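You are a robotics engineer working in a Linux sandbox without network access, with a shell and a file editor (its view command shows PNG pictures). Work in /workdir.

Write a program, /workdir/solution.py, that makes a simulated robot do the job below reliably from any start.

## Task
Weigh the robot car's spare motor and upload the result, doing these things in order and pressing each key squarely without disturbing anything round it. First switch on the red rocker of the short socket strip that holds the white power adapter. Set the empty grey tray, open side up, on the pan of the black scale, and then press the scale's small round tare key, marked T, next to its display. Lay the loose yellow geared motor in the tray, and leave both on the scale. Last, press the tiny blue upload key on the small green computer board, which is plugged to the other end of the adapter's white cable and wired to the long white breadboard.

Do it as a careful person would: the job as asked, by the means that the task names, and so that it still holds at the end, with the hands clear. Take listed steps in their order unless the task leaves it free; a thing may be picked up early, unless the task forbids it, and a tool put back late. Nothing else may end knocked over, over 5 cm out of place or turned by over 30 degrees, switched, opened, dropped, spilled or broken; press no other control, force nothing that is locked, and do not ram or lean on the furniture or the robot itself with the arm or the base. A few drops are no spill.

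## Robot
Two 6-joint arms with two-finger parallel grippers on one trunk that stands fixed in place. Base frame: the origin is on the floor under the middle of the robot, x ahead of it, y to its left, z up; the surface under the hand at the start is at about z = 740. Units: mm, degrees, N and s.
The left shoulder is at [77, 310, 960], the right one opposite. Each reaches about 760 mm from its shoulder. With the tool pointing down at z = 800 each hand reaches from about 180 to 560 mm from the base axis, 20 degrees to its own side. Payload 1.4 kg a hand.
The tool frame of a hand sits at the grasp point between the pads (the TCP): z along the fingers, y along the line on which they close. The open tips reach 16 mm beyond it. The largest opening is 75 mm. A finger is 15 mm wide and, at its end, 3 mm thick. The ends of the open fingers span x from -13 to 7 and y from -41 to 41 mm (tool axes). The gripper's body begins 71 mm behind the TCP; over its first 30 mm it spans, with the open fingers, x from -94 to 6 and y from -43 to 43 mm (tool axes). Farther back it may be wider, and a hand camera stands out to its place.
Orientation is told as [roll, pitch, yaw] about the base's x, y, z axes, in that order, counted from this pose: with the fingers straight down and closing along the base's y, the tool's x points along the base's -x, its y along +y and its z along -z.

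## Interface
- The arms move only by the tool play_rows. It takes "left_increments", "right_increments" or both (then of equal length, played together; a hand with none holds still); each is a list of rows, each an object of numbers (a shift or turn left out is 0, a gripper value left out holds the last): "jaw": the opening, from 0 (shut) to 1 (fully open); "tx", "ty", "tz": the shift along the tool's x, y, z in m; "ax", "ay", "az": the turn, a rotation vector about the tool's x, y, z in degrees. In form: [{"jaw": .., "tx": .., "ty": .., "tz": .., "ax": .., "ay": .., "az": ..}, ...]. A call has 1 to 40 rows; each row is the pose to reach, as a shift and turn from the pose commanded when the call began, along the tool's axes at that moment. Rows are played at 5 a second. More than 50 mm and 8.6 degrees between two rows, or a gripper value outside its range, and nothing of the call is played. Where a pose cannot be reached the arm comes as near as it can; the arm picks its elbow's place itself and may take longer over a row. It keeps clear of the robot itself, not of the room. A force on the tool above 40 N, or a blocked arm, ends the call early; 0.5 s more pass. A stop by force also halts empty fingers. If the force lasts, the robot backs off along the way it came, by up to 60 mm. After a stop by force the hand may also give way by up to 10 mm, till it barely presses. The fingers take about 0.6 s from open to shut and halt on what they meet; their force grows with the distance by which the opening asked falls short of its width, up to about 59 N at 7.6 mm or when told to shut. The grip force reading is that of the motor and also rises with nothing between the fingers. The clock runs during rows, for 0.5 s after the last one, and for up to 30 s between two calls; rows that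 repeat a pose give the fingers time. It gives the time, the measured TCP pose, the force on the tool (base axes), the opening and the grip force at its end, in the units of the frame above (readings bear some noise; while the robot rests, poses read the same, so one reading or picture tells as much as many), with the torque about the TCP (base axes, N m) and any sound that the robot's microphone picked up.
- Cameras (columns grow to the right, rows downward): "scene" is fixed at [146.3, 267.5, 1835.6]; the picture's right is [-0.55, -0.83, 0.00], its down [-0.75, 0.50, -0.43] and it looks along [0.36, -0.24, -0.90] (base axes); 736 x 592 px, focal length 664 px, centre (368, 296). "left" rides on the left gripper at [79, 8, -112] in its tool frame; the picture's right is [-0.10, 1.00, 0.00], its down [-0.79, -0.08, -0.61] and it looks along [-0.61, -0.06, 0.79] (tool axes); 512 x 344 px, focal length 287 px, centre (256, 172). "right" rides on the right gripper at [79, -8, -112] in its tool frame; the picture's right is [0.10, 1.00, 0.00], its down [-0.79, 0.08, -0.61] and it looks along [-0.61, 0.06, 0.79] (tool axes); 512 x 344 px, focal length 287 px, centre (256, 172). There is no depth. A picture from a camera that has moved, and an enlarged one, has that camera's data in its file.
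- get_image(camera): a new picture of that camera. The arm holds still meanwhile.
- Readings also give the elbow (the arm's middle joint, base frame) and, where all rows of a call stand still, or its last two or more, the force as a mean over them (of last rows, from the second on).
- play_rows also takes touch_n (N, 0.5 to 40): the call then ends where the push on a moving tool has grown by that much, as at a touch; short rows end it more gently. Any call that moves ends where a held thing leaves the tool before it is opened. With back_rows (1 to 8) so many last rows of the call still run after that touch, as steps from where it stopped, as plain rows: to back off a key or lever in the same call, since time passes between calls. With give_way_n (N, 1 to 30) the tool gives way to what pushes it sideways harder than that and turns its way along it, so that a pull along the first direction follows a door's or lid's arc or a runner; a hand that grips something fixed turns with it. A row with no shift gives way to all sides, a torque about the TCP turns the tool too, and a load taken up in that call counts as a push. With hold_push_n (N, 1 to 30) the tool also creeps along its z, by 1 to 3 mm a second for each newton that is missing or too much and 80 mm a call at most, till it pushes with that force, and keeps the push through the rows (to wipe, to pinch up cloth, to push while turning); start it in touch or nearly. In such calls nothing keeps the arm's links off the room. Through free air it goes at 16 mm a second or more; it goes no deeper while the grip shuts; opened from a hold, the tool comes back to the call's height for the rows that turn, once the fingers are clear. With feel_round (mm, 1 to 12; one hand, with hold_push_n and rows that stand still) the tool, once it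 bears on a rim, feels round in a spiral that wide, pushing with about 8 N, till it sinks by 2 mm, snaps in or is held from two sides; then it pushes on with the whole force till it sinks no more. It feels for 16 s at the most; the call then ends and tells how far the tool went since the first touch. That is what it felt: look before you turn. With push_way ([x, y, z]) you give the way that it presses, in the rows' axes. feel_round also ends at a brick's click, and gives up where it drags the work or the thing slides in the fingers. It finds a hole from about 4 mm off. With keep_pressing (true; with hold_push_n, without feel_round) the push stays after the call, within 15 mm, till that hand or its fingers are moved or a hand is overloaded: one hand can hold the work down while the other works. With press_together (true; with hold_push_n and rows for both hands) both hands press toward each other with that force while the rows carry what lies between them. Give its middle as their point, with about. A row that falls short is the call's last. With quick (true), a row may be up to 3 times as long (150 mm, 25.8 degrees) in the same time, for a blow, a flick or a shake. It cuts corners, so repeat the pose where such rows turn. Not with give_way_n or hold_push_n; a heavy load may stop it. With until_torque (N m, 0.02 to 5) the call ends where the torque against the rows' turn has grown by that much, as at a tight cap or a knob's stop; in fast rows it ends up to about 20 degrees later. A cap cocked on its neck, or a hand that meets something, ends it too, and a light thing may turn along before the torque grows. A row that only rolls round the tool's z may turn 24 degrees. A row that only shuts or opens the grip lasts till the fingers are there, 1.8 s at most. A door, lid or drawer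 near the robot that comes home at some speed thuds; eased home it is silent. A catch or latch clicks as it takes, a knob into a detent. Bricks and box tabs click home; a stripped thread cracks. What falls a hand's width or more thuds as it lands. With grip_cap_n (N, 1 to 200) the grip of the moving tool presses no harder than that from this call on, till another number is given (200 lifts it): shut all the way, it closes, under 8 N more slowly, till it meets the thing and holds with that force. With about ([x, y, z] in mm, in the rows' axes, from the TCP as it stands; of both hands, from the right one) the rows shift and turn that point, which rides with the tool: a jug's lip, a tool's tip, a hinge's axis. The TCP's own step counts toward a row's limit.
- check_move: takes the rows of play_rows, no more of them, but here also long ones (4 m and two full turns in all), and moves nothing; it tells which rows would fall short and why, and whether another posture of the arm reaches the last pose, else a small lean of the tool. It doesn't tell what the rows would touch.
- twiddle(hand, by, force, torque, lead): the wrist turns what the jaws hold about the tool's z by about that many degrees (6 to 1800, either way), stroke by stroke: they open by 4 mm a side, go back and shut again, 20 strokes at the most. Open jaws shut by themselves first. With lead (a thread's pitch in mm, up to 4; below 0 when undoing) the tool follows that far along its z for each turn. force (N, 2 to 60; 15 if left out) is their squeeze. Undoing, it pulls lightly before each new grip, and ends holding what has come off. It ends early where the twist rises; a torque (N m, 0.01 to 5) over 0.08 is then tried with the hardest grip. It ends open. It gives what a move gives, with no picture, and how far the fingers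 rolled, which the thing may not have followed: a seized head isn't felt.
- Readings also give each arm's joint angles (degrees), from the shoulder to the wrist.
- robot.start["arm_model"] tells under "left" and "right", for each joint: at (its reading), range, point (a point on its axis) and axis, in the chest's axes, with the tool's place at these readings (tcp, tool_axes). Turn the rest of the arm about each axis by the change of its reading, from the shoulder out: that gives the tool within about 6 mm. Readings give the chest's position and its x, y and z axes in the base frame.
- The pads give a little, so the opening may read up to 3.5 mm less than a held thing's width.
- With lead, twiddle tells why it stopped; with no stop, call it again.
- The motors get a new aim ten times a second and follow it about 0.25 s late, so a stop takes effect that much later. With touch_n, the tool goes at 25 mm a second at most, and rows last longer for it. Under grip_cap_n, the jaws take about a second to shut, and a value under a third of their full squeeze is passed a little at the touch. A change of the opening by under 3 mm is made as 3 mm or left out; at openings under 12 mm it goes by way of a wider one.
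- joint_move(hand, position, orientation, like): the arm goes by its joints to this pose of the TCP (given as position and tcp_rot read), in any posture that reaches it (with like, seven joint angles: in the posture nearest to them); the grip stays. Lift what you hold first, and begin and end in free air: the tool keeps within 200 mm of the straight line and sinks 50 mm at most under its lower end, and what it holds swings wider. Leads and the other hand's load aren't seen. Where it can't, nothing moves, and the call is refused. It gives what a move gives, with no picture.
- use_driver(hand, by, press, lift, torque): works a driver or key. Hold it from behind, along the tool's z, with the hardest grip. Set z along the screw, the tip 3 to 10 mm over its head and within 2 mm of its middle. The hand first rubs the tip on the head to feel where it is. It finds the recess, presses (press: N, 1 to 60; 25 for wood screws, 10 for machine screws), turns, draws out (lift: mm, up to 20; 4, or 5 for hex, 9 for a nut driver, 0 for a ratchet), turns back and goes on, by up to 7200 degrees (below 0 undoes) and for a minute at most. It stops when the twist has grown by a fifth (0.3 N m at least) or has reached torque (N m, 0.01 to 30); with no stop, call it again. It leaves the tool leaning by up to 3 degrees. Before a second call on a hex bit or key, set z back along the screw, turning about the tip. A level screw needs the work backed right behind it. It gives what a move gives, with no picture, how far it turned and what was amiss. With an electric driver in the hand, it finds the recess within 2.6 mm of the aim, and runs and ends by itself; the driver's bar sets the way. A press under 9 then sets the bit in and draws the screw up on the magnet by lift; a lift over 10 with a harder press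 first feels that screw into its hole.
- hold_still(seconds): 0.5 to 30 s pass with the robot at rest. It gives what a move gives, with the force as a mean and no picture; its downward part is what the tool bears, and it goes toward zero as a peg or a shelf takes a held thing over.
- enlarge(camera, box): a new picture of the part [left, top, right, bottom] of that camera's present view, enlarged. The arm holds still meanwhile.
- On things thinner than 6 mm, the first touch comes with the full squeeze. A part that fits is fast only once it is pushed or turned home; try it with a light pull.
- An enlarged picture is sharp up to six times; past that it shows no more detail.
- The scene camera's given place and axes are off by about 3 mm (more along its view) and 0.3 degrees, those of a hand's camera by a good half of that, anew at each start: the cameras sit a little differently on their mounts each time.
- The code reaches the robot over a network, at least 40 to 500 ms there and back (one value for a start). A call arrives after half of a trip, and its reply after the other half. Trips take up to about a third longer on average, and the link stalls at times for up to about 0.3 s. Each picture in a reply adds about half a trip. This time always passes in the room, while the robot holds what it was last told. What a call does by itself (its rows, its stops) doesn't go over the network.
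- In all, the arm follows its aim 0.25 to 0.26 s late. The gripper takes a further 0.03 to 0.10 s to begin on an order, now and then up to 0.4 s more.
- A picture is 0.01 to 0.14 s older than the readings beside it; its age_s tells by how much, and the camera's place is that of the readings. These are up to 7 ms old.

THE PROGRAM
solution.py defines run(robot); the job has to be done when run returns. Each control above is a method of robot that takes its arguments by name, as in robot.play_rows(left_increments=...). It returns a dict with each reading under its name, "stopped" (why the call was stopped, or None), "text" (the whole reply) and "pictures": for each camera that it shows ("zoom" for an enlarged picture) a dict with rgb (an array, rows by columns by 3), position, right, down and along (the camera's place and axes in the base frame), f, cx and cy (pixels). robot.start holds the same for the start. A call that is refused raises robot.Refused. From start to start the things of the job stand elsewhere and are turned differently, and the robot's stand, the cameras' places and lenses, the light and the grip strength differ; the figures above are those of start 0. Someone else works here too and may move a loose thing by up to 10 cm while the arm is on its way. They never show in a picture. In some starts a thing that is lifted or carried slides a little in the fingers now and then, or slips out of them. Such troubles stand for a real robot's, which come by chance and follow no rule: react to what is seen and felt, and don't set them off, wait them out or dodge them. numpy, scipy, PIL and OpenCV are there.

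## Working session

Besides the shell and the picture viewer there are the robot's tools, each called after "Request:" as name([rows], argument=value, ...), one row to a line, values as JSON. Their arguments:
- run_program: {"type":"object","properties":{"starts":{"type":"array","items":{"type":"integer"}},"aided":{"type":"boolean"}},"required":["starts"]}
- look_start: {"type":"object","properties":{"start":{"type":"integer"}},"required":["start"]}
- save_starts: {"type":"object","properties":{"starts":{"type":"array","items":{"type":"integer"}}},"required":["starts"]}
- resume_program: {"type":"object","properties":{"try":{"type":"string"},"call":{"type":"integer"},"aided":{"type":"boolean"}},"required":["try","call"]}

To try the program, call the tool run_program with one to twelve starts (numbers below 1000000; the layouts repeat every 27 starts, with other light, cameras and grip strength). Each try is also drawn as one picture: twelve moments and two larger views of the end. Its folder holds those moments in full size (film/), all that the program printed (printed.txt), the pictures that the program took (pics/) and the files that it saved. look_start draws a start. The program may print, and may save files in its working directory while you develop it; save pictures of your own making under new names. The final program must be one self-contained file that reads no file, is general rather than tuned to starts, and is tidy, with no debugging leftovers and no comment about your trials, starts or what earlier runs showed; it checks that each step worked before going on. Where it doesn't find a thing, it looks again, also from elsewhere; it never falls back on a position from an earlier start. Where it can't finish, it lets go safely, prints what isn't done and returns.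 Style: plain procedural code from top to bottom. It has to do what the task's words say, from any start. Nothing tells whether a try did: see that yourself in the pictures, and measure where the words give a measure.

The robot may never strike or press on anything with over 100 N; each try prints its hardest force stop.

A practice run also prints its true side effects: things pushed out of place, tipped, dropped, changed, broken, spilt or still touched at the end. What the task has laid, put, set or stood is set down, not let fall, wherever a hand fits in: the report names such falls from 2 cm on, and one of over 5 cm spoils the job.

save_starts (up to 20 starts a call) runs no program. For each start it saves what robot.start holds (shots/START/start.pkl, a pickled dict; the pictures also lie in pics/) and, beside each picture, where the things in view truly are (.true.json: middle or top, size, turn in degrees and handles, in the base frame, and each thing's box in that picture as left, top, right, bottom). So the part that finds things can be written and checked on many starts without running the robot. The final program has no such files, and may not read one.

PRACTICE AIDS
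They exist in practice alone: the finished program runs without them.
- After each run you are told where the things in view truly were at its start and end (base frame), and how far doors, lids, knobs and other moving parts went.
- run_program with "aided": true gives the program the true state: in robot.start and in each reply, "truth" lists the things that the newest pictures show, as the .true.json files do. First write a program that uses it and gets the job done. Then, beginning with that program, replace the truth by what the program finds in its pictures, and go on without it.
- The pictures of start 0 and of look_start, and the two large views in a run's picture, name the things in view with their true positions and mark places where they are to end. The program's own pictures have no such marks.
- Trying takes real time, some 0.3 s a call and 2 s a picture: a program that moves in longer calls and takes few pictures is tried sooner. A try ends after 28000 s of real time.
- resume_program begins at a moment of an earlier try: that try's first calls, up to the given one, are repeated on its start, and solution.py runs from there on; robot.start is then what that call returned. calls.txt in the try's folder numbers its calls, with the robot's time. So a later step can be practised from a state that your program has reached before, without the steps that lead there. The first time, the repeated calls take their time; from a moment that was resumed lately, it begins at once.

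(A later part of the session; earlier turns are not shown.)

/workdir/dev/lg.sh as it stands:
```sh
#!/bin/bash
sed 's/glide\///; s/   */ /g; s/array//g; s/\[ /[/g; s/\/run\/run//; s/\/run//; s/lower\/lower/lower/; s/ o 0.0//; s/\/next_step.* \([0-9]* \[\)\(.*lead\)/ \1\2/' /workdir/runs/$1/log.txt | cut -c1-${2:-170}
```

View /workdir/dev/a.png

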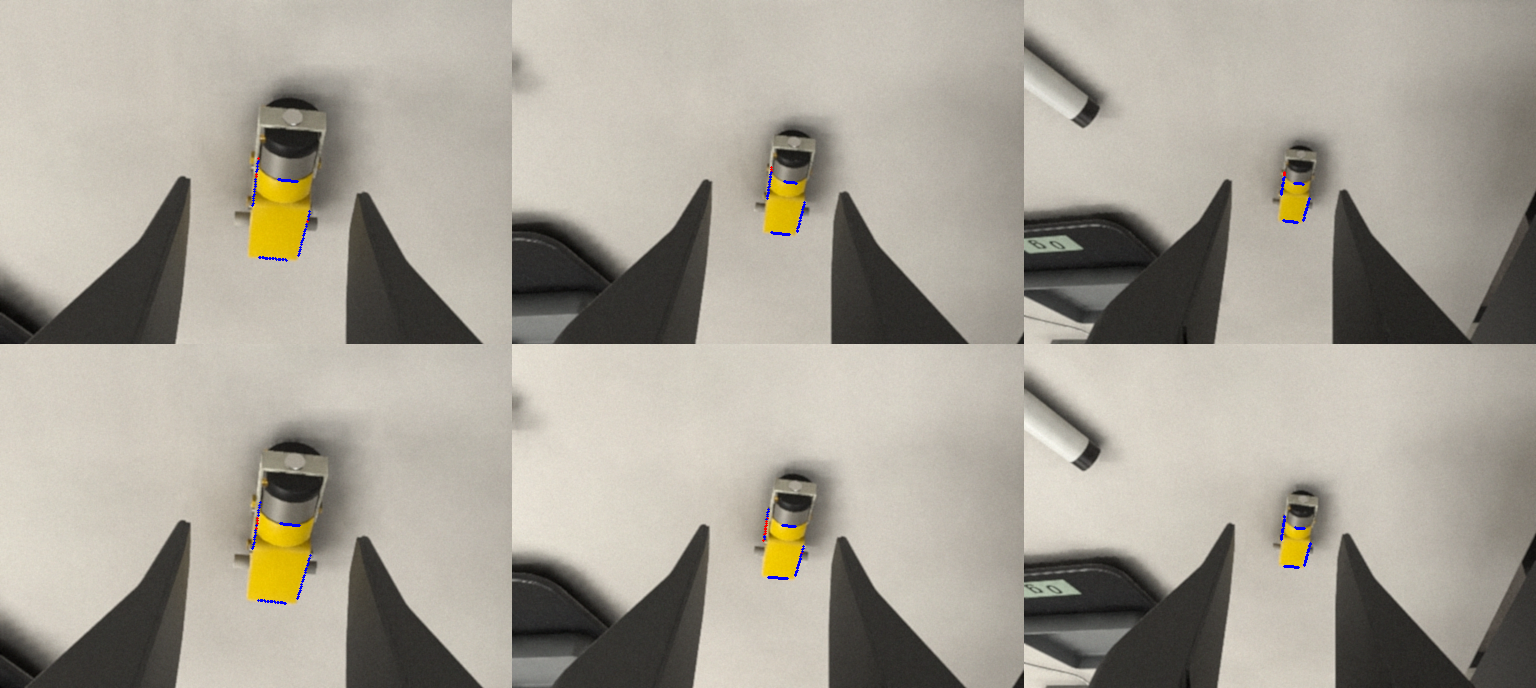

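```bash
cd /workdir && dev/lg.sh 024_start16 150 | awk '/FOUND computer/{f=1} f' | grep -E "swing|push|press|LOWER|sight|lower to|pic" | grep -v scenep | awk '/lower to/{c=0} {c++; if (c==1||c>5||!/swing/) print}' | head -64 | sed 's/lead //; s/^[0-9.]* r //'
```

```text
 pic 31
 sight 4.4 error [-2.7 -1. 2.9 -0.4 -0.9 2.3] tip rel [19.5 3.3 86.9]
 pic 32
 sight 3.3 error [-3.2 -4.3 2.6 0. -1. 2.1] tip rel [12.4 5.6 33.9]
 lower to [698.3 -322.5 755.9] tilt 35 q [3.5 68.2 51.5 26.8 94.2 -83.6]
swing/lower 2 [1.9 0.4 8.4] [0.18 0.72 0.35 -0.1 0.41 -0.01] F [-1.9 0.2 0.7] 
swing/lower 1 [1.8 0.4 7.5] [0.16 0.63 0.29 -0.3 0.38 0.02] F [-4. -0.1 2.5] 
swing/lower 2 [0.5 -0.8 4.1] [0.27 0.67 0.08 -0.18 0.42 0.01] F [-14.1 -1.4 3.4] 
swing/lower 2 [0.3 0.4 3.5] [0.16 0.74 0.23 -0.31 0.42 -0.01] F [-3.2 -0.2 1.5] 
swing/lower 2 [0.2 0.2 3. ] [0.16 0.89 0.17 -0.22 0.34 0.04] F [1.3 -0.7 2. ] 
swing/lower 2 [-2.5 0. -3.2] [0.15 0.68 -0.2 -0.08 0.31 0.04] F [-8.3 -0.6 1.2] 
swing/lower 2 [-2.5 0. -3.2] [0.15 0.87 -0.2 -0.08 0.31 0.04] F [-5.2 -0.6 1.6] 
swing/lower 2 [-2.5 -0.2 -3.3] [0.16 1.14 -0.45 0.19 0.31 0.06] F [1.3 -0.6 2.5] 
swing/lower 2 [-2.6 0.5 -4.1] [0.1 1.07 -0.01 -0.2 0.3 -0.01] F [-14.7 -1.6 4.2] heard: click
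 LOWERED True [-2.6 0.5 -4.1]
 pic 33
push/press/upload 2 [-2.9 0.4 -5.1] [0.07 1.59 0.23 0.95 -0.23 0.11] F [-6.8 -0.8 4.1] 
press/upload 7 [5.5 1.1 17.6] [0.04 -1.29 0.18 -0.01 -0.05 0.05] F [14.5 0.5 -3.5] 
 pic 38
 sight 2.2 error [-3.8 -2.2 2.8 0.1 -1.3 2.2] tip rel [18.7 8.1 79.2]
 pic 39
 sight 1.3 error [-4.1 -2.2 4.1 -0.7 -1.5 1.9] tip rel [15.6 9. 39.7]
 lower to [698.7 -322.5 756. ] tilt 36 q [3.7 69.1 49. 28.1 94.6 -83.6]
swing/lower 2 [1.4 0.4 7.9] [-0.08 0.96 -0.33 0.03 0.17 -0.18] F [-3.5 0.1 1.8] 
swing/lower 1 [3.1 0.5 8.3] [-0.11 0.8 -0.16 -0.14 0.11 -0.12] F [-11.8 -0.2 3.1] 
swing/lower 2 [2.8 -0.1 6.6] [-0.04 0.77 0.13 -0.35 0.2 -0.21] F [-13.9 0.4 1.5] 
swing/lower 1 [1.2 0.5 3.8] [-0.05 0.76 -0.32 0.59 -0.02 -0.22] F [-3.1 -0.3 0.9] 
swing/lower 2 [0.1 0.8 1.8] [-0.08 0.7 -0.07 0.2 -0.03 -0.15] F [-7. -0.7 2.3] 
swing/lower 2 [-1.1 0.8 -0.3] [-0.11 0.76 -0.16 0.09 -0.09 -0.14] F [-7.2 -1. 1.8] 
swing/lower 2 [-1.1 0.8 -0.3] [-0.11 0.95 -0.16 0.09 -0.09 -0.14] F [-4.2 -0.9 1.8] 
swing/lower 2 [-0.9 1. -0.7] [-0.13 1.01 -0.01 0.06 -0.1 -0.16] F [-7.7 0.2 2.5] 
swing/lower 2 [-0.9 0.6 -0.8] [-0.08 1.2 -0.03 0.09 -0.08 -0.12] F [-3.9 -0.2 1.8] 
swing/lower 2 [-0.5 0.8 -1.1] [-0.1 1.06 0.6 -0.33 -0.08 -0.15] F [-1.5 -0.2 3.5] heard: click, click
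 LOWERED True [-0.5 0.8 -1.1]
 pic 40
push/press/upload 2 [-0.3 0.7 -1.8] [-0.17 1.76 0.39 1.38 -0.76 0.02] F [7.4 0.4 3.5] 
press/upload 7 [5.6 1.7 19.6] [-0.21 -1. -0.22 0.01 -0.26 -0.11] F [14.2 0.5 -2.7] 
 pic 45
 sight 1.9 error [-2.8 -1.3 3.1 -0.4 -1.1 2.4] tip rel [6.3 7.1 76.8]
 pic 46
 sight 1.9 error [-3.1 -3.1 2.7 -0.4 -1.1 2.1] tip rel [14. 6.8 33.3]
 lower to [699.4 -322.4 755.9] tilt 35 q [3.6 69.1 50.1 27.1 94.6 -83.2]
swing/lower 2 [1.9 -0.4 6. ] [0.05 0.91 -0.47 0.47 0.12 0.24] F [-5.2 -0.1 1.9] 
swing/lower 2 [1. -0.3 3.4] [0. 0.64 0.04 -0.01 0.01 0.14] F [-3.7 0. 0.6] 
swing/lower 2 [0.7 -0.2 2.6] [-0.01 0.84 -0.18 0.19 -0. 0.13] F [-1.4 0. 1.9] 
swing/lower 2 [-0.7 -1.3 0.1] [0.11 1.07 -0.75 0.53 0.08 0.21] F [9.2 0.9 -0.7] 
swing/lower 2 [-2.2 -0.4 -2.1] [0.07 1.07 -0.59 0.07 0.26 0.17] F [-7. -0.8 0.7] 
swing/lower 2 [-2.7 -0.4 -3. ] [0.03 1.29 -0.91 0.33 0.16 0.19] F [-4.9 1.1 3.3] 
swing/lower 2 [-2.7 -0.8 -2.9] [0.11 1.53 -0.96 0.36 0.28 0.21] F [1.1 -0.3 1.7] 
swing/lower 2 [-2.4 -0.6 -3.6] [0.03 1.38 -0.43 0.03 0.09 0.24] F [-6.4 -1. 2.9] heard: click
 LOWERED True [-2.4 -0.6 -3.6]
 pic 47
push/press/upload 2 [-2.3 -0.4 -4.4] [-0. 1.8 0.07 1.02 -0.37 0.3 ] F [2.3 0.4 3.1] 
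press/upload 7 [3.8 -0.1 13.2] [0.01 -1.47 0.19 -0.38 0.08 0.12] F [-1.6 -0.2 -1.6] 
 pic 52
 sight 2.2 error [-3.5 -1.1 3.2 -0.4 -1.2 2.4] tip rel [20.1 7.2 81.4]
 pic 53
 sight 1.5 error [-3.2 -2.5 3.3 -0.5 -1.3 2.2] tip rel [14.1 7.4 33.8]
 lower to [700.3 -322.5 755.9] tilt 35 q [3.4 69.7 48.7 28.2 94.2 -83.4]
swing/lower 1 [2.6 0.8 7.9] [0.04 0.93 -0.13 0.05 0.36 0.15] F [-3.9 0.8 2. ] 
swing/lower 2 [1.7 0.2 5.7] [0.01 0.95 -0.11 0.02 0.1 0.05] F [1.3 -1.2 0.6] 
swing/lower 2 [1.2 0.2 4.4] [0.01 1.08 -0.24 0.11 0.11 0.04] F [0.3 -0.3 1.7] 
swing/lower 2 [-0.5 0.1 -1.1] [0. 0.71 -0.15 0.07 0.08 0.04] F [-5.9 -0.7 2.2] 
swing/lower 2 [-0.1 -0.1 -1. ] [0.05 0.9 -0.17 0.19 0.18 0.04] F [0.3 0.4 1.7] 
```

```bash
cd /workdir && ls && cat dev/build.sh && cat src/a_head.py src/b_geom.py
```

```text
dev
pics
runs
shots
solution.py
src
start0
#!/bin/bash
# build.sh main.py [nolog]
cd /workdir; cat src/[a-y]_*.py $1 > solution.py; [ -z "$2" ] && cat dev/log.py >> solution.py; python3 -m py_compile solution.py; rm -rf __pycache__
"""Weigh the spare motor and upload the result.

The scene camera finds the things.  The arms' readings are off by a centimetre and some degrees, so
before each press, grasp or set-down the hand's own camera fits the known shape of the target and the
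last move is made relative to that.  Lengths are in mm, angles in degrees, forces in N.
A frame is a pair (origin, axes); the axes are the columns of a rotation matrix.
"""
import cv2
import numpy as np
from scipy import ndimage
from scipy.optimize import least_squares
from scipy.spatial.transform import Rotation

UP = np.array([0.0, 0.0, 1.0])
TABLE_Z = 740.0
BENCH, BENCH_HALF = np.array([520.0, 0.0, TABLE_Z]), (355, 520)     # the part of the table that the arms reach
WORK, WORK_HALF = np.array([430.0, 0.0, TABLE_Z]), (275, 450)       # the part of it where they can take things
STEPS = dict(power='switch on the socket strip', tray='set the tray on the pan', tare='tare the scale',
             motor='lay the motor in the tray', upload='press the upload key')

# The things, each in its own frame.
BEZEL = np.array([27.0, 19.0])              # black surround of the rocker; x points to the I mark
BEZEL_Z = TABLE_Z + 40
ROCKER_SPOT = np.array([5.2, 0.0, 8.3])     # where the raised I end is pressed
DISPLAY = np.array([60.0, 24.0])            # the scale's frame sits on its display; y points to the pan
SCALE_Z = TABLE_Z + 18
SCALE_MIDDLE, SCALE_SIZE = np.array([0.0, 86.0, 0.0]), np.array([160.0, 208.0])
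PAN = np.array([0.0, 104.0, 0.0])
TARE_KEY = np.array([55.0, 0.0, 3.0])
TRAY = np.array([150.0, 110.0, 22.0])       # the frame sits in the middle of its underside
WALL = 3.0
GEARBOX = np.array([36.0, 18.5, 22.0])      # the motor's frame sits under its middle; x points to the gearbox
GEARBOX_X, NECK_X = 13.5, -16.0
MOTOR_SIZE = np.array([68.0, 19.0])
MOTOR_HOLD = np.array([4.0, 0.0, 5.0])      # where the fingers' end goes
BOARD_Z = TABLE_Z + 4
RINGS = np.array([[0.0, 0.0, 0.0], [-60.0, 0.3, 0.0], [0.0, 47.8, 0.0], [-59.6, 46.8, 0.0]])
UPLOAD_KEY = np.array([0.5, 9.2, 11.2])     # top of the blue key, from the nearest gold ring

# The robot.
DOWN = np.diag([-1.0, 1.0, -1.0])           # the tool's axes at roll, pitch and yaw 0
CHEST = np.array([0.0, 0.0, 960.0])
JOINTS = [0, 1, 3, 4, 5, 6]                 # the readings' third joint is a dummy
PLAY = np.array([0.1, 0.6, 0.35, 0.25, 0.17, 0.15])     # lead that each joint needs, at least, against its friction
STIFFNESS = np.array([80.0, 80.0, 80.0, 10.0, 10.0, 10.0]) * np.radians(1000)       # N mm per degree
TIP = np.array([-0.5, 0.0, 16.0])           # middle of the shut fingers' end, in the tool's frame
TIP_EDGE = 1.3                              # from there to its long edges
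CORNER = np.array([6.5, 1.5, 14.3])         # the fingertip's corner that the hand camera sees; y is from the pad's face
LENS = np.array([79.0, 0.0, -112.0])        # about where the hand camera is
BULK = np.array([[x, side * y, z] for side in (1, -1)       # the hand's corners, from the fingers' end
                 for x, y, z in ((-96, 52, -68), (-96, 52, -110), (8, 52, -68), (8, 52, -110), (90, 24, -120))])
STAND_X, STAND_Z = 178.0, 875.0             # the hand has to stay ahead of or above the robot's stand
SIDE = {'left': 1, 'right': -1}


class Trouble(Exception):
    """A step that can't be finished."""


# ---------------------------------------------------------------- geometry

def unit(vector):
    return np.asarray(vector, float) / np.linalg.norm(vector)


def rotation(vector):
    return cv2.Rodrigues(np.radians(np.asarray(vector, float)))[0]


def rotation_vector(matrix):
    return Rotation.from_matrix(matrix).as_rotvec(degrees=True)


def turn(axis, angle):
    return rotation(unit(axis) * angle)


def bearing(vector):
    return np.degrees(np.arctan2(vector[1], vector[0]))


def wrap(angle, period=360.0):
    return (angle + period / 2) % period - period / 2


def upright(x, y, z, yaw):
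    return np.array([x, y, z], float), turn(UP, yaw)


def from_frame(frame, points):
    return frame[0] + np.asarray(points, float) @ frame[1].T


def into_frame(frame, points):
    return (np.asarray(points, float) - frame[0]) @ frame[1]


def outline(size, corner, count):
    """Points on the straight parts of a rectangle's sides, and the outward direction at each."""
    points, outward = [], []
    for axis in (0, 1):
        for sign in (-1, 1):
            side = np.zeros((count, 3))
            side[:, axis] = sign * size[axis] / 2
            side[:, 1 - axis] = np.linspace(-1, 1, count) * (size[1 - axis] / 2 - corner)
            points.append(side)
            outward.append(np.tile(sign * np.eye(3)[axis], (count, 1)))
    return np.vstack(points), np.vstack(outward)


def silhouette(points, outward, height, eye):
    """The outline of a box seen from eye: the foot of the walls that face it, the top of the others."""
    facing = ((eye - points) * outward).sum(1) > 0
    return points + np.outer(np.where(facing, 0.5, height - 0.5), UP)


# ---------------------------------------------------------------- pictures

def project(pic, points):
    offset = np.asarray(points, float) - pic['position']
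    depth = np.maximum(offset @ pic['along'], 1.0)
    return np.stack([pic['cx'] + pic['f'] * (offset @ pic['right']) / depth,
                     pic['cy'] + pic['f'] * (offset @ pic['down']) / depth], -1)


def pixel_ray(pic, pixel):
    return unit(pic['along'] * pic['f'] + pic['right'] * (pixel[0] - pic['cx']) + pic['down'] * (pixel[1] - pic['cy']))


def sample(image, pixels):
    pixels = (pixels - 0.5).astype(np.float32)
    return cv2.remap(image, pixels[..., 0], pixels[..., 1], cv2.INTER_LINEAR, borderMode=cv2.BORDER_REPLICATE)


def in_view(pic, pixels):
    """Which pixels lie inside the picture and clear of the camera's own hand."""
    height, width = pic['rgb'].shape[:2]
    seen = (pixels[..., 0] > 1) & (pixels[..., 0] < width - 1) & (pixels[..., 1] > 1) & (pixels[..., 1] < height - 1)
    if 'opening' in pic:
        aside = np.abs(pixels[..., 0] - pic['cx']) / pic['f'] - pic['opening'] / 302
        below = (pixels[..., 1] - pic['cy']) / pic['f'] + 0.15
        spread = 0.6 + pic['opening'] / 85
        seen &= (below < 0.4) & ~((below > 0) & (aside > -0.035) & (aside < 0.03 + spread * below))
    return seen


def top_view(pic, frame, half, step):
    """The picture redrawn on the xy plane of a frame: colours, the place of each cell, and which are seen."""
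    xs, ys = (np.arange(-h, h + step / 2, step) for h in np.broadcast_to(half, 2))
    places = from_frame(frame, np.stack(np.meshgrid(xs, ys, [0.0], indexing='ij'), -1)[:, :, 0])
    pixels = project(pic, places)
    shrink = step * pic['f'] / np.linalg.norm(frame[0] - pic['position'])
    colour = cv2.GaussianBlur(pic['colour'], (0, 0), max(0.4, 0.4 * shrink))
    return sample(colour, pixels), places, in_view(pic, pixels)


def table_level(colour, seen):
    grey = colour[..., 1][seen]
    return np.median(grey[grey >= np.percentile(grey, 65)])


def redness(colour):
    return (colour[..., 0] - colour[..., 1:].max(-1)) / (colour[..., 0] + 20)


def yellowness(colour):
    return (colour[..., :2].min(-1) - colour[..., 2]) / (colour[..., :2].max(-1) + 20)


def greenness(colour):
    return (2 * colour[..., 1] - colour[..., 0] - colour[..., 2]) / (colour[..., 1] + 20)


def blueness(colour):
    return (colour[..., 2] - colour[..., 0]) / (colour[..., 2] + 20)


def blobs(mask, places, least, most):
    """The patches of a top view with an area between two bounds: (frame along the long side, length, width, cells)."""
    step = np.linalg.norm(places[1, 0] - places[0, 0])
    labels, count = ndimage.label(mask, np.ones((3, 3)))
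    areas = np.bincount(labels.ravel()) * step ** 2
    found = []
    for label in range(1, count + 1):
        if least <= areas[label] <= most:
            cells = labels == label
            (x, y), (length, width), yaw = cv2.minAreaRect(places[cells][:, :2].astype(np.float32))
            if width > length:
                length, width, yaw = width, length, yaw + 90
            found.append((upright(x, y, places[0, 0, 2], yaw), length + step, width + step, cells))
    return found


def colour_at(pic, frame, points):
    return sample(pic['colour'], project(pic, from_frame(frame, points))[None])[0]


def fit_frame(pic, frame, points, pixels, normals, noise, height):
    """Move a frame that lies about level at a height till its points fall on the pixels, along the normals.

    Returns the frame and each point's misfit in mm.
    """
    scale = np.linalg.norm(frame[0] - pic['position']) / pic['f']
    height_slack, lean_slack = pic['slack']

    def moved(x):
        return frame[0] + x[:3], rotation(x[3:]) @ frame[1]

    def misfit(x):
        return ((project(pic, from_frame(moved(x), points)) - pixels) * normals).sum(1) * scale

    def cost(x):
        origin, axes = moved(x)
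        error = misfit(x) / noise
        return np.r_[np.sign(error) * np.sqrt(np.log1p(error ** 2)) * min(1.0, 4 / len(error) ** 0.5),
                     x[:2] / 200, (origin[2] - height) / height_slack, np.degrees(axes[:2, 2]) / lean_slack]

    best = least_squares(cost, np.zeros(6), x_scale=1.0).x
    return moved(best), misfit(best)


def fit_edges(pic, image, frame, model, spans, height, order=1):
    """Fit a frame to the edges at which an image falls off outward (order 1), or to its light lines (order 2).

    model(eye) gives the points and their outward directions; they are sought within ever smaller spans.
    Returns the frame and which points are seen and lie on such an edge.
    """
    scale = np.linalg.norm(frame[0] - pic['position']) / pic['f']
    for span in spans:
        points, outward = model(into_frame(frame, pic['position']))
        steps = np.linspace(-1.3, 1.3, 53) * span
        pixels = project(pic, from_frame(frame, points[:, None] + steps[:, None] * outward[:, None]))
        blur = max(1.0, 0.8 * scale / (steps[1] - steps[0]))
        fall = -ndimage.gaussian_filter1d(sample(image, pixels), blur, axis=1, order=order, mode='nearest', truncate=6)
        before, top, after = fall[:, 5:-7], fall[:, 6:-6], fall[:, 7:-5]
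        peaks = (top >= np.maximum(before, after)) & (top >= top.max(1, keepdims=True))
        rows, peak = np.arange(len(points)), peaks.argmax(1)
        before, top, after = before[rows, peak], top[rows, peak], after[rows, peak]
        shift = np.clip(0.5 * (after - before) / np.maximum(2 * top - before - after, 1e-9), -0.5, 0.5)
        found = pixels[rows, peak + 6] + shift[:, None] * (pixels[rows, peak + 7] - pixels[rows, peak + 6])
        good = in_view(pic, pixels[:, 6:-6]).all(1) & peaks.any(1)
        if good.any():
            good &= top > 0.2 * np.percentile(top[good], 80)
        if good.sum() < 12:
            return frame, np.zeros_like(good)
        tangent = project(pic, from_frame(frame, points + np.cross(UP, outward))) - pixels[:, 26]
        normals = tangent[:, ::-1] * [1, -1] / np.linalg.norm(tangent, axis=1)[:, None]
        noise = max(span / 5, scale)
        frame, misfit = fit_frame(pic, frame, points[good], found[good], normals[good], noise, height)
    good[good] = np.abs(misfit) < 1.7 * noise
    return frame, good
```

```bash
cd /workdir && cat src/c_find.py
```

```text
# ---------------------------------------------------------------- finding the things in a picture

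def rocker_candidates(pic, centre, half):
    """Small red patches on a light housing."""
    colour, places, seen = top_view(pic, upright(*centre[:2], BEZEL_Z + 6, 0), half, max(half) / 350)
    light = 0.55 * table_level(colour, seen)
    found = []
    for frame, length, width, _ in blobs(ndimage.binary_closing(redness(colour) > 0.25) & seen, places, 120, 600):
        round_it = colour_at(pic, frame, outline(BEZEL + 16, 0, 10)[0])
        share = np.mean((round_it[:, 1] > light) & (redness(round_it) < 0.1))
        if 14 < length < 31 and 8 < width < 26 and share > 0.6:
            found.append((share, frame))
    return [frame for _, frame in sorted(found, key=lambda item: -item[0])]


def fit_rocker(pic, near):
    """The bezel's frame and whether the I end is down, from a close picture."""
    colour, places, seen = top_view(pic, upright(*near[:2], BEZEL_Z, 0), 55, 0.25)
    red = redness(colour) > 0.3
    body = ndimage.binary_opening(seen & (red | (colour[..., 1] < 0.45 * table_level(colour, seen))), iterations=4)
    for frame, _, _, cells in blobs(ndimage.binary_fill_holes(body), places, 300, 1000):
        if red[cells].mean() < 0.2:
            continue
        frame, good = fit_edges(pic, -pic['colour'].max(-1), frame, lambda eye: outline(BEZEL, 0.5, 30),
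                                (3.0, 2.0, 1.0, 0.6), BEZEL_Z)
        sides = np.sort(good.reshape(4, -1).mean(1))
        if sides[0] < 0.06 or sides[2] < 0.6:
            continue
        face = (from_frame(frame, 7 * UP), frame[1])
        colour, places, seen = top_view(pic, face, (9.0, 4.4), 0.1)
        spots = into_frame(face, places)
        marks = [spots[seen & (redness(colour) < 0.2) & (colour[..., 1] > 1.5 * np.median(colour[..., 1]))
                       & (spots[..., 0] * end > 1)] for end in (1, -1)]
        if min(len(mark) for mark in marks) < 150:
            continue
        bar, ring = sorted(marks, key=lambda mark: mark[:, 1].std())
        eye = into_frame(face, pic['position'])
        bar_is_down = (bar[:, 1].mean() - ring[:, 1].mean()) * eye[1] > 0
        return (frame[0], frame[1] @ turn(UP, 0 if bar[0, 0] > 0 else 180)), bar_is_down
    return None, None


def display_glow(colour):
    """High on the scale's pale green display, low on its black glass even where that shines."""
    return colour[..., 1] + 5 * (2 * colour[..., 1] - colour[..., 0] - colour[..., 2])


def fit_scale(pic, centre, half):
    """The scale's frame, from its display and the dark pan on one side of it."""
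    colour, places, seen = top_view(pic, upright(*centre[:2], SCALE_Z, 0), half, max(half) / 350)
    level = table_level(colour, seen)
    pale = seen & (greenness(colour) > 0.04) & (yellowness(colour) < 0.1) & (colour[..., 1] > 0.55 * level)
    pale = ndimage.binary_fill_holes(ndimage.binary_closing(pale, iterations=2))
    for frame, length, width, cells in blobs(ndimage.binary_opening(pale, iterations=2), places, 800, 2200):
        if not (48 < length < 76 and 18 < width < 36):
            continue
        beside = np.c_[np.linspace(-60, 60, 25), np.full(25, 34.0), np.zeros(25)]
        ahead, behind = (colour_at(pic, frame, beside * [1, side, 1])[:, 1] for side in (1, -1))
        if np.percentile(ahead, 30) > np.percentile(behind, 30):
            frame = (frame[0], frame[1] @ turn(UP, 180))
        size = 2 * int(3 * pic['f'] / np.linalg.norm(frame[0] - pic['position'])) + 1
        glow = cv2.morphologyEx(display_glow(pic['colour']), cv2.MORPH_CLOSE, np.ones((size, size), np.uint8))
        last = 1.0 if 'opening' in pic else 2.5
        frame, good = fit_edges(pic, glow, frame, lambda eye: outline(DISPLAY, 2, 20), (5.0, 2.5, last), SCALE_Z)
        if good.mean() > 0.6:
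            return frame
    return None


def shows_zero(pic, scale):
    """Whether the display's text is as short as one digit and the unit, from a close picture."""
    grey = top_view(pic, scale, DISPLAY / 2 - 4, 0.25)[0][..., 1]
    inked = np.flatnonzero((grey < 0.6 * np.percentile(grey, 85)).sum(1) > 8)
    return len(inked) > 0 and np.ptp(inked) * 0.25 < 33


def off_scale(scale, place):
    """The level way from the nearest point of the scale's top to a place."""
    local = into_frame(scale, place)[:2] - SCALE_MIDDLE[:2]
    return scale[1][:, :2] @ (local - np.clip(local, -SCALE_SIZE / 2, SCALE_SIZE / 2))


def hide_scale(pic, bare, scale):
    """A scene picture in which all that still looks like the bare scale is painted like the table."""
    level = table_level(*top_view(pic, scale, 250, 5.0)[::2])
    changed = np.abs(cv2.blur(pic['colour'] - bare['colour'], (2, 2))).max(-1) > 0.1 * level
    rim = outline(SCALE_SIZE + 10, 0, 2)[0] + SCALE_MIDDLE
    corners = project(pic, from_frame(scale, np.vstack([rim, rim + (TABLE_Z - SCALE_Z) * UP]))).astype(np.int32)
    hidden = cv2.fillConvexPoly(np.zeros(changed.shape, np.uint8), cv2.convexHull(corners), 1) > 0
    hidden &= ~ndimage.binary_fill_holes(ndimage.binary_closing(changed, iterations=3))
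    return dict(pic, colour=np.where(hidden[..., None], level, pic['colour']).astype(np.float32))


def match_tray(pic, centre, half, yaws=range(0, 180, 4)):
    """The best place for a blue-grey rectangle of the tray's size with the lighter table round it, or None."""
    step = 2.5
    colour, places, seen = top_view(pic, upright(*centre + 12 * UP, 0), half, step)
    grey = colour[..., 1] / table_level(colour, seen)
    like = seen & (grey > 0.33) & (grey < 0.76) & (np.abs(cv2.blur(blueness(colour), (3, 3)) - 0.07) < 0.05)
    shade = np.where(seen, np.log(np.clip(grey, 0.45, 0.9)), 0).astype(np.float32)
    spots = np.stack(np.meshgrid(*[np.arange(-48, 49) * step] * 2, [0.0], indexing='ij'), -1)[:, :, 0]

    def mean_over(image, part):
        total, known = (cv2.filter2D(layer.astype(np.float32), -1, part / part.sum(), borderType=cv2.BORDER_CONSTANT)
                        for layer in (image, seen))
        return total / np.maximum(known, 0.4)

    best, slant = (0.2, None), (centre - pic['position']) / (pic['position'] - centre)[2]
    for yaw in yaws:
        size = TRAY[:2] + TRAY[2] * np.abs(slant @ turn(UP, yaw))[:2]
        beyond = (np.abs(spots @ turn(UP, yaw))[..., :2] - size / 2).max(-1)
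        contrast = mean_over(shade, (beyond > 0) & (beyond < 12)) - mean_over(shade, (beyond < 0) & (beyond > -12))
        score = contrast * np.minimum(mean_over(like, beyond < -16) / 0.7, 1)
        cell = np.unravel_index(score.argmax(), score.shape)
        if score[cell] > best[0]:
            best = (score[cell], upright(*places[cell] - 12 * UP, yaw))
    return best[1]


def tray_model(eye):
    points, outward = outline(TRAY - WALL, 9, 30)
    return points + TRAY[2] * UP, outward


def fit_tray(pic, frame):
    """The tray's frame, from its rim: a line that is lighter than the shaded walls."""
    floor = np.percentile(colour_at(pic, frame, outline(TRAY / 3, 0, 9)[0])[:, 1], 70)
    light = cv2.GaussianBlur(np.log(np.minimum(pic['colour'][..., 1], 0.9 * floor) + 10), (0, 0), 0.9)
    frame, good = fit_edges(pic, light, frame, tray_model, (22.0, 14.0, 8.0, 5.0, 3.5), frame[0][2], order=2)
    return frame if good.mean() > 0.5 and good.reshape(4, -1).sum(1).min() >= 3 else None


def motor_candidates(pic, centre, half):
    """Yellow patches of the gearbox's size with the can at one end, the freest first."""
    colour, places, seen = top_view(pic, upright(*centre + 14 * UP, 0), half, max(half) / 350)
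    yellow = ndimage.binary_opening(seen & (yellowness(colour) > 0.4), iterations=2)
    found = []
    for frame, length, width, _ in blobs(yellow, places, 550, 2000):
        if not (36 < length < 72 and 14 < width < 38 and length > 1.35 * width):
            continue
        round_it = colour_at(pic, frame, outline((108, 56), 0, 15)[0] - 9 * UP)[:, 1]
        tail = np.array([[length / 2 + x, y, 0] for x in range(2, 18) for y in (-5, 0, 5)])
        ahead, behind = (colour_at(pic, frame, tail * [side, 1, 1])[:, 1] - np.median(round_it) for side in (1, -1))
        if ahead.std() + np.abs(ahead).mean() > behind.std() + np.abs(behind).mean():
            frame = (frame[0], frame[1] @ turn(UP, 180))
        found.append((np.mean(np.abs(np.diff(round_it)) < 0.08 * table_level(colour, seen)),
                      (from_frame(frame, [-8, 0, -14]), frame[1])))
    return [frame for calm, frame in sorted(found, key=lambda item: -item[0]) if calm > 0.5]


def motor_model(eye):
    points, outward = outline(GEARBOX, 4, 20)
    points = silhouette(points + [GEARBOX_X, 0, 0], outward, GEARBOX[2], eye)
    points[:20] = np.c_[np.full(20, NECK_X), np.linspace(-3, 3, 20), np.full(20, GEARBOX[2] - 0.3)]
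    return points, outward


def fit_motor(pic, frame):
    """The motor's frame, from the outline of its yellow part."""
    frame, good = fit_edges(pic, yellowness(pic['colour']), frame, motor_model, (16.0, 8.0, 4.0, 2.0, 1.5), frame[0][2])
    return frame if good.mean() > 0.55 and good[:40].sum() > 8 else None


def board_candidates(pic, centre, half):
    """Places that are rich in the green of a circuit board, the richest first."""
    step = 2.0
    colour, places, seen = top_view(pic, upright(*centre[:2], BOARD_Z + 4, 0), half, step)
    green = seen & (greenness(colour) > 0.07) & (redness(colour) < -0.01)
    green = ndimage.gaussian_filter(green.astype(float), 18 / step)
    peaks = (green == ndimage.maximum_filter(green, int(60 / step))) & (green > 0.02)
    return list(places[peaks][np.argsort(-green[peaks])])


def fit_board(pic, near):
    """The board's frame, from its gold mounting rings and the blue key beside one of them."""
    step = 0.2
    colour, places, seen = top_view(pic, upright(*near[:2], BOARD_Z, 0), 80, step)
    radius = np.hypot(*np.mgrid[-20:21, -20:21]) * step
    band, rest = (radius > 1.5) & (radius < 2.5), (radius < 0.9) | ((radius > 3.2) & (radius < 4))
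    gold = np.clip(yellowness(colour) / 0.35, 0, 1) * (redness(colour) > -0.03)
    score = cv2.filter2D(gold, -1, band / band.sum() - rest / rest.sum())
    cells = np.argwhere((score == ndimage.maximum_filter(score, 21)) & (score > 0.3))
    rings = np.array([places[tuple(cell)] for cell in cells]).reshape(-1, 3)
    blue = ndimage.binary_opening(seen & (blueness(colour) > 0.35), radius < 1.6)
    best = (0.0, None)
    for key_frame, _, _, _ in blobs(blue, places, 12, 110):
        key = project(pic, key_frame[0])
        for first in rings[np.linalg.norm(rings - key_frame[0], axis=1) < 24]:
            for other, model in ((ring, model) for ring in rings for model in RINGS[1:3]):
                stretch = np.linalg.norm(other - first) / np.linalg.norm(model)
                frame = (first, turn(UP, bearing(other - first) - bearing(model)))
                middle = UPLOAD_KEY - 3.8 * UP
                off = np.linalg.norm(np.cross(from_frame(frame, middle) - pic['position'], pixel_ray(pic, key)))
                if not 0.8 < stretch < 1.25 or off > 4:
                    continue
                gaps = np.linalg.norm(from_frame(frame, RINGS * stretch)[:, None] - rings, axis=2)
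                matched = gaps.min(1) < 9
                points = np.vstack([RINGS[matched], middle])
                pixels = np.vstack([project(pic, rings[gaps.argmin(1)[matched]]), key])
                weights = np.repeat(np.r_[np.ones(matched.sum()), 0.3], 2)[:, None]
                frame, misfit = fit_frame(pic, frame, np.repeat(points, 2, 0), np.repeat(pixels, 2, 0),
                                          np.tile(np.eye(2), (len(points), 1)) * weights, 0.4, BOARD_Z)
                close = np.linalg.norm(misfit.reshape(-1, 2), axis=1) < 0.6
                merit = close.sum() - np.abs(misfit).mean()
                if close[-1] and close.sum() >= (4 if 'opening' in pic else 3) and merit > best[0]:
                    best = (merit, frame)
    return best[1]


def fit_fingertip(pic, corner, across):
    """The line of sight to a fingertip that stands dark against the table near the given point, or None."""
    along = unit(corner - pic['position'])
    outward = unit(np.cross(along, across)) * np.sign(np.cross(along, across) @ -pic['down'])
    colour, places, _ = top_view(pic, (corner, np.c_[np.cross(outward, along), outward, along]), 7, 0.05)
    grey = colour[..., 1]
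    dark, light = np.percentile(grey[:, :10], 10), np.percentile(grey[:, -20:], 50)
    finger = grey < np.hypot(dark, light) / 2 ** 0.5
    widths = finger.sum(0)
    if light < 1.4 * dark or widths[-20:].any() or not widths[:10].all():
        return None
    end = np.flatnonzero(widths > 16)[-1]
    middle = int(np.flatnonzero(finger[:, end - 10]).mean())
    return unit(places[middle, end] - pic['position']) if 30 < widths[end - 10] < 90 else None
```

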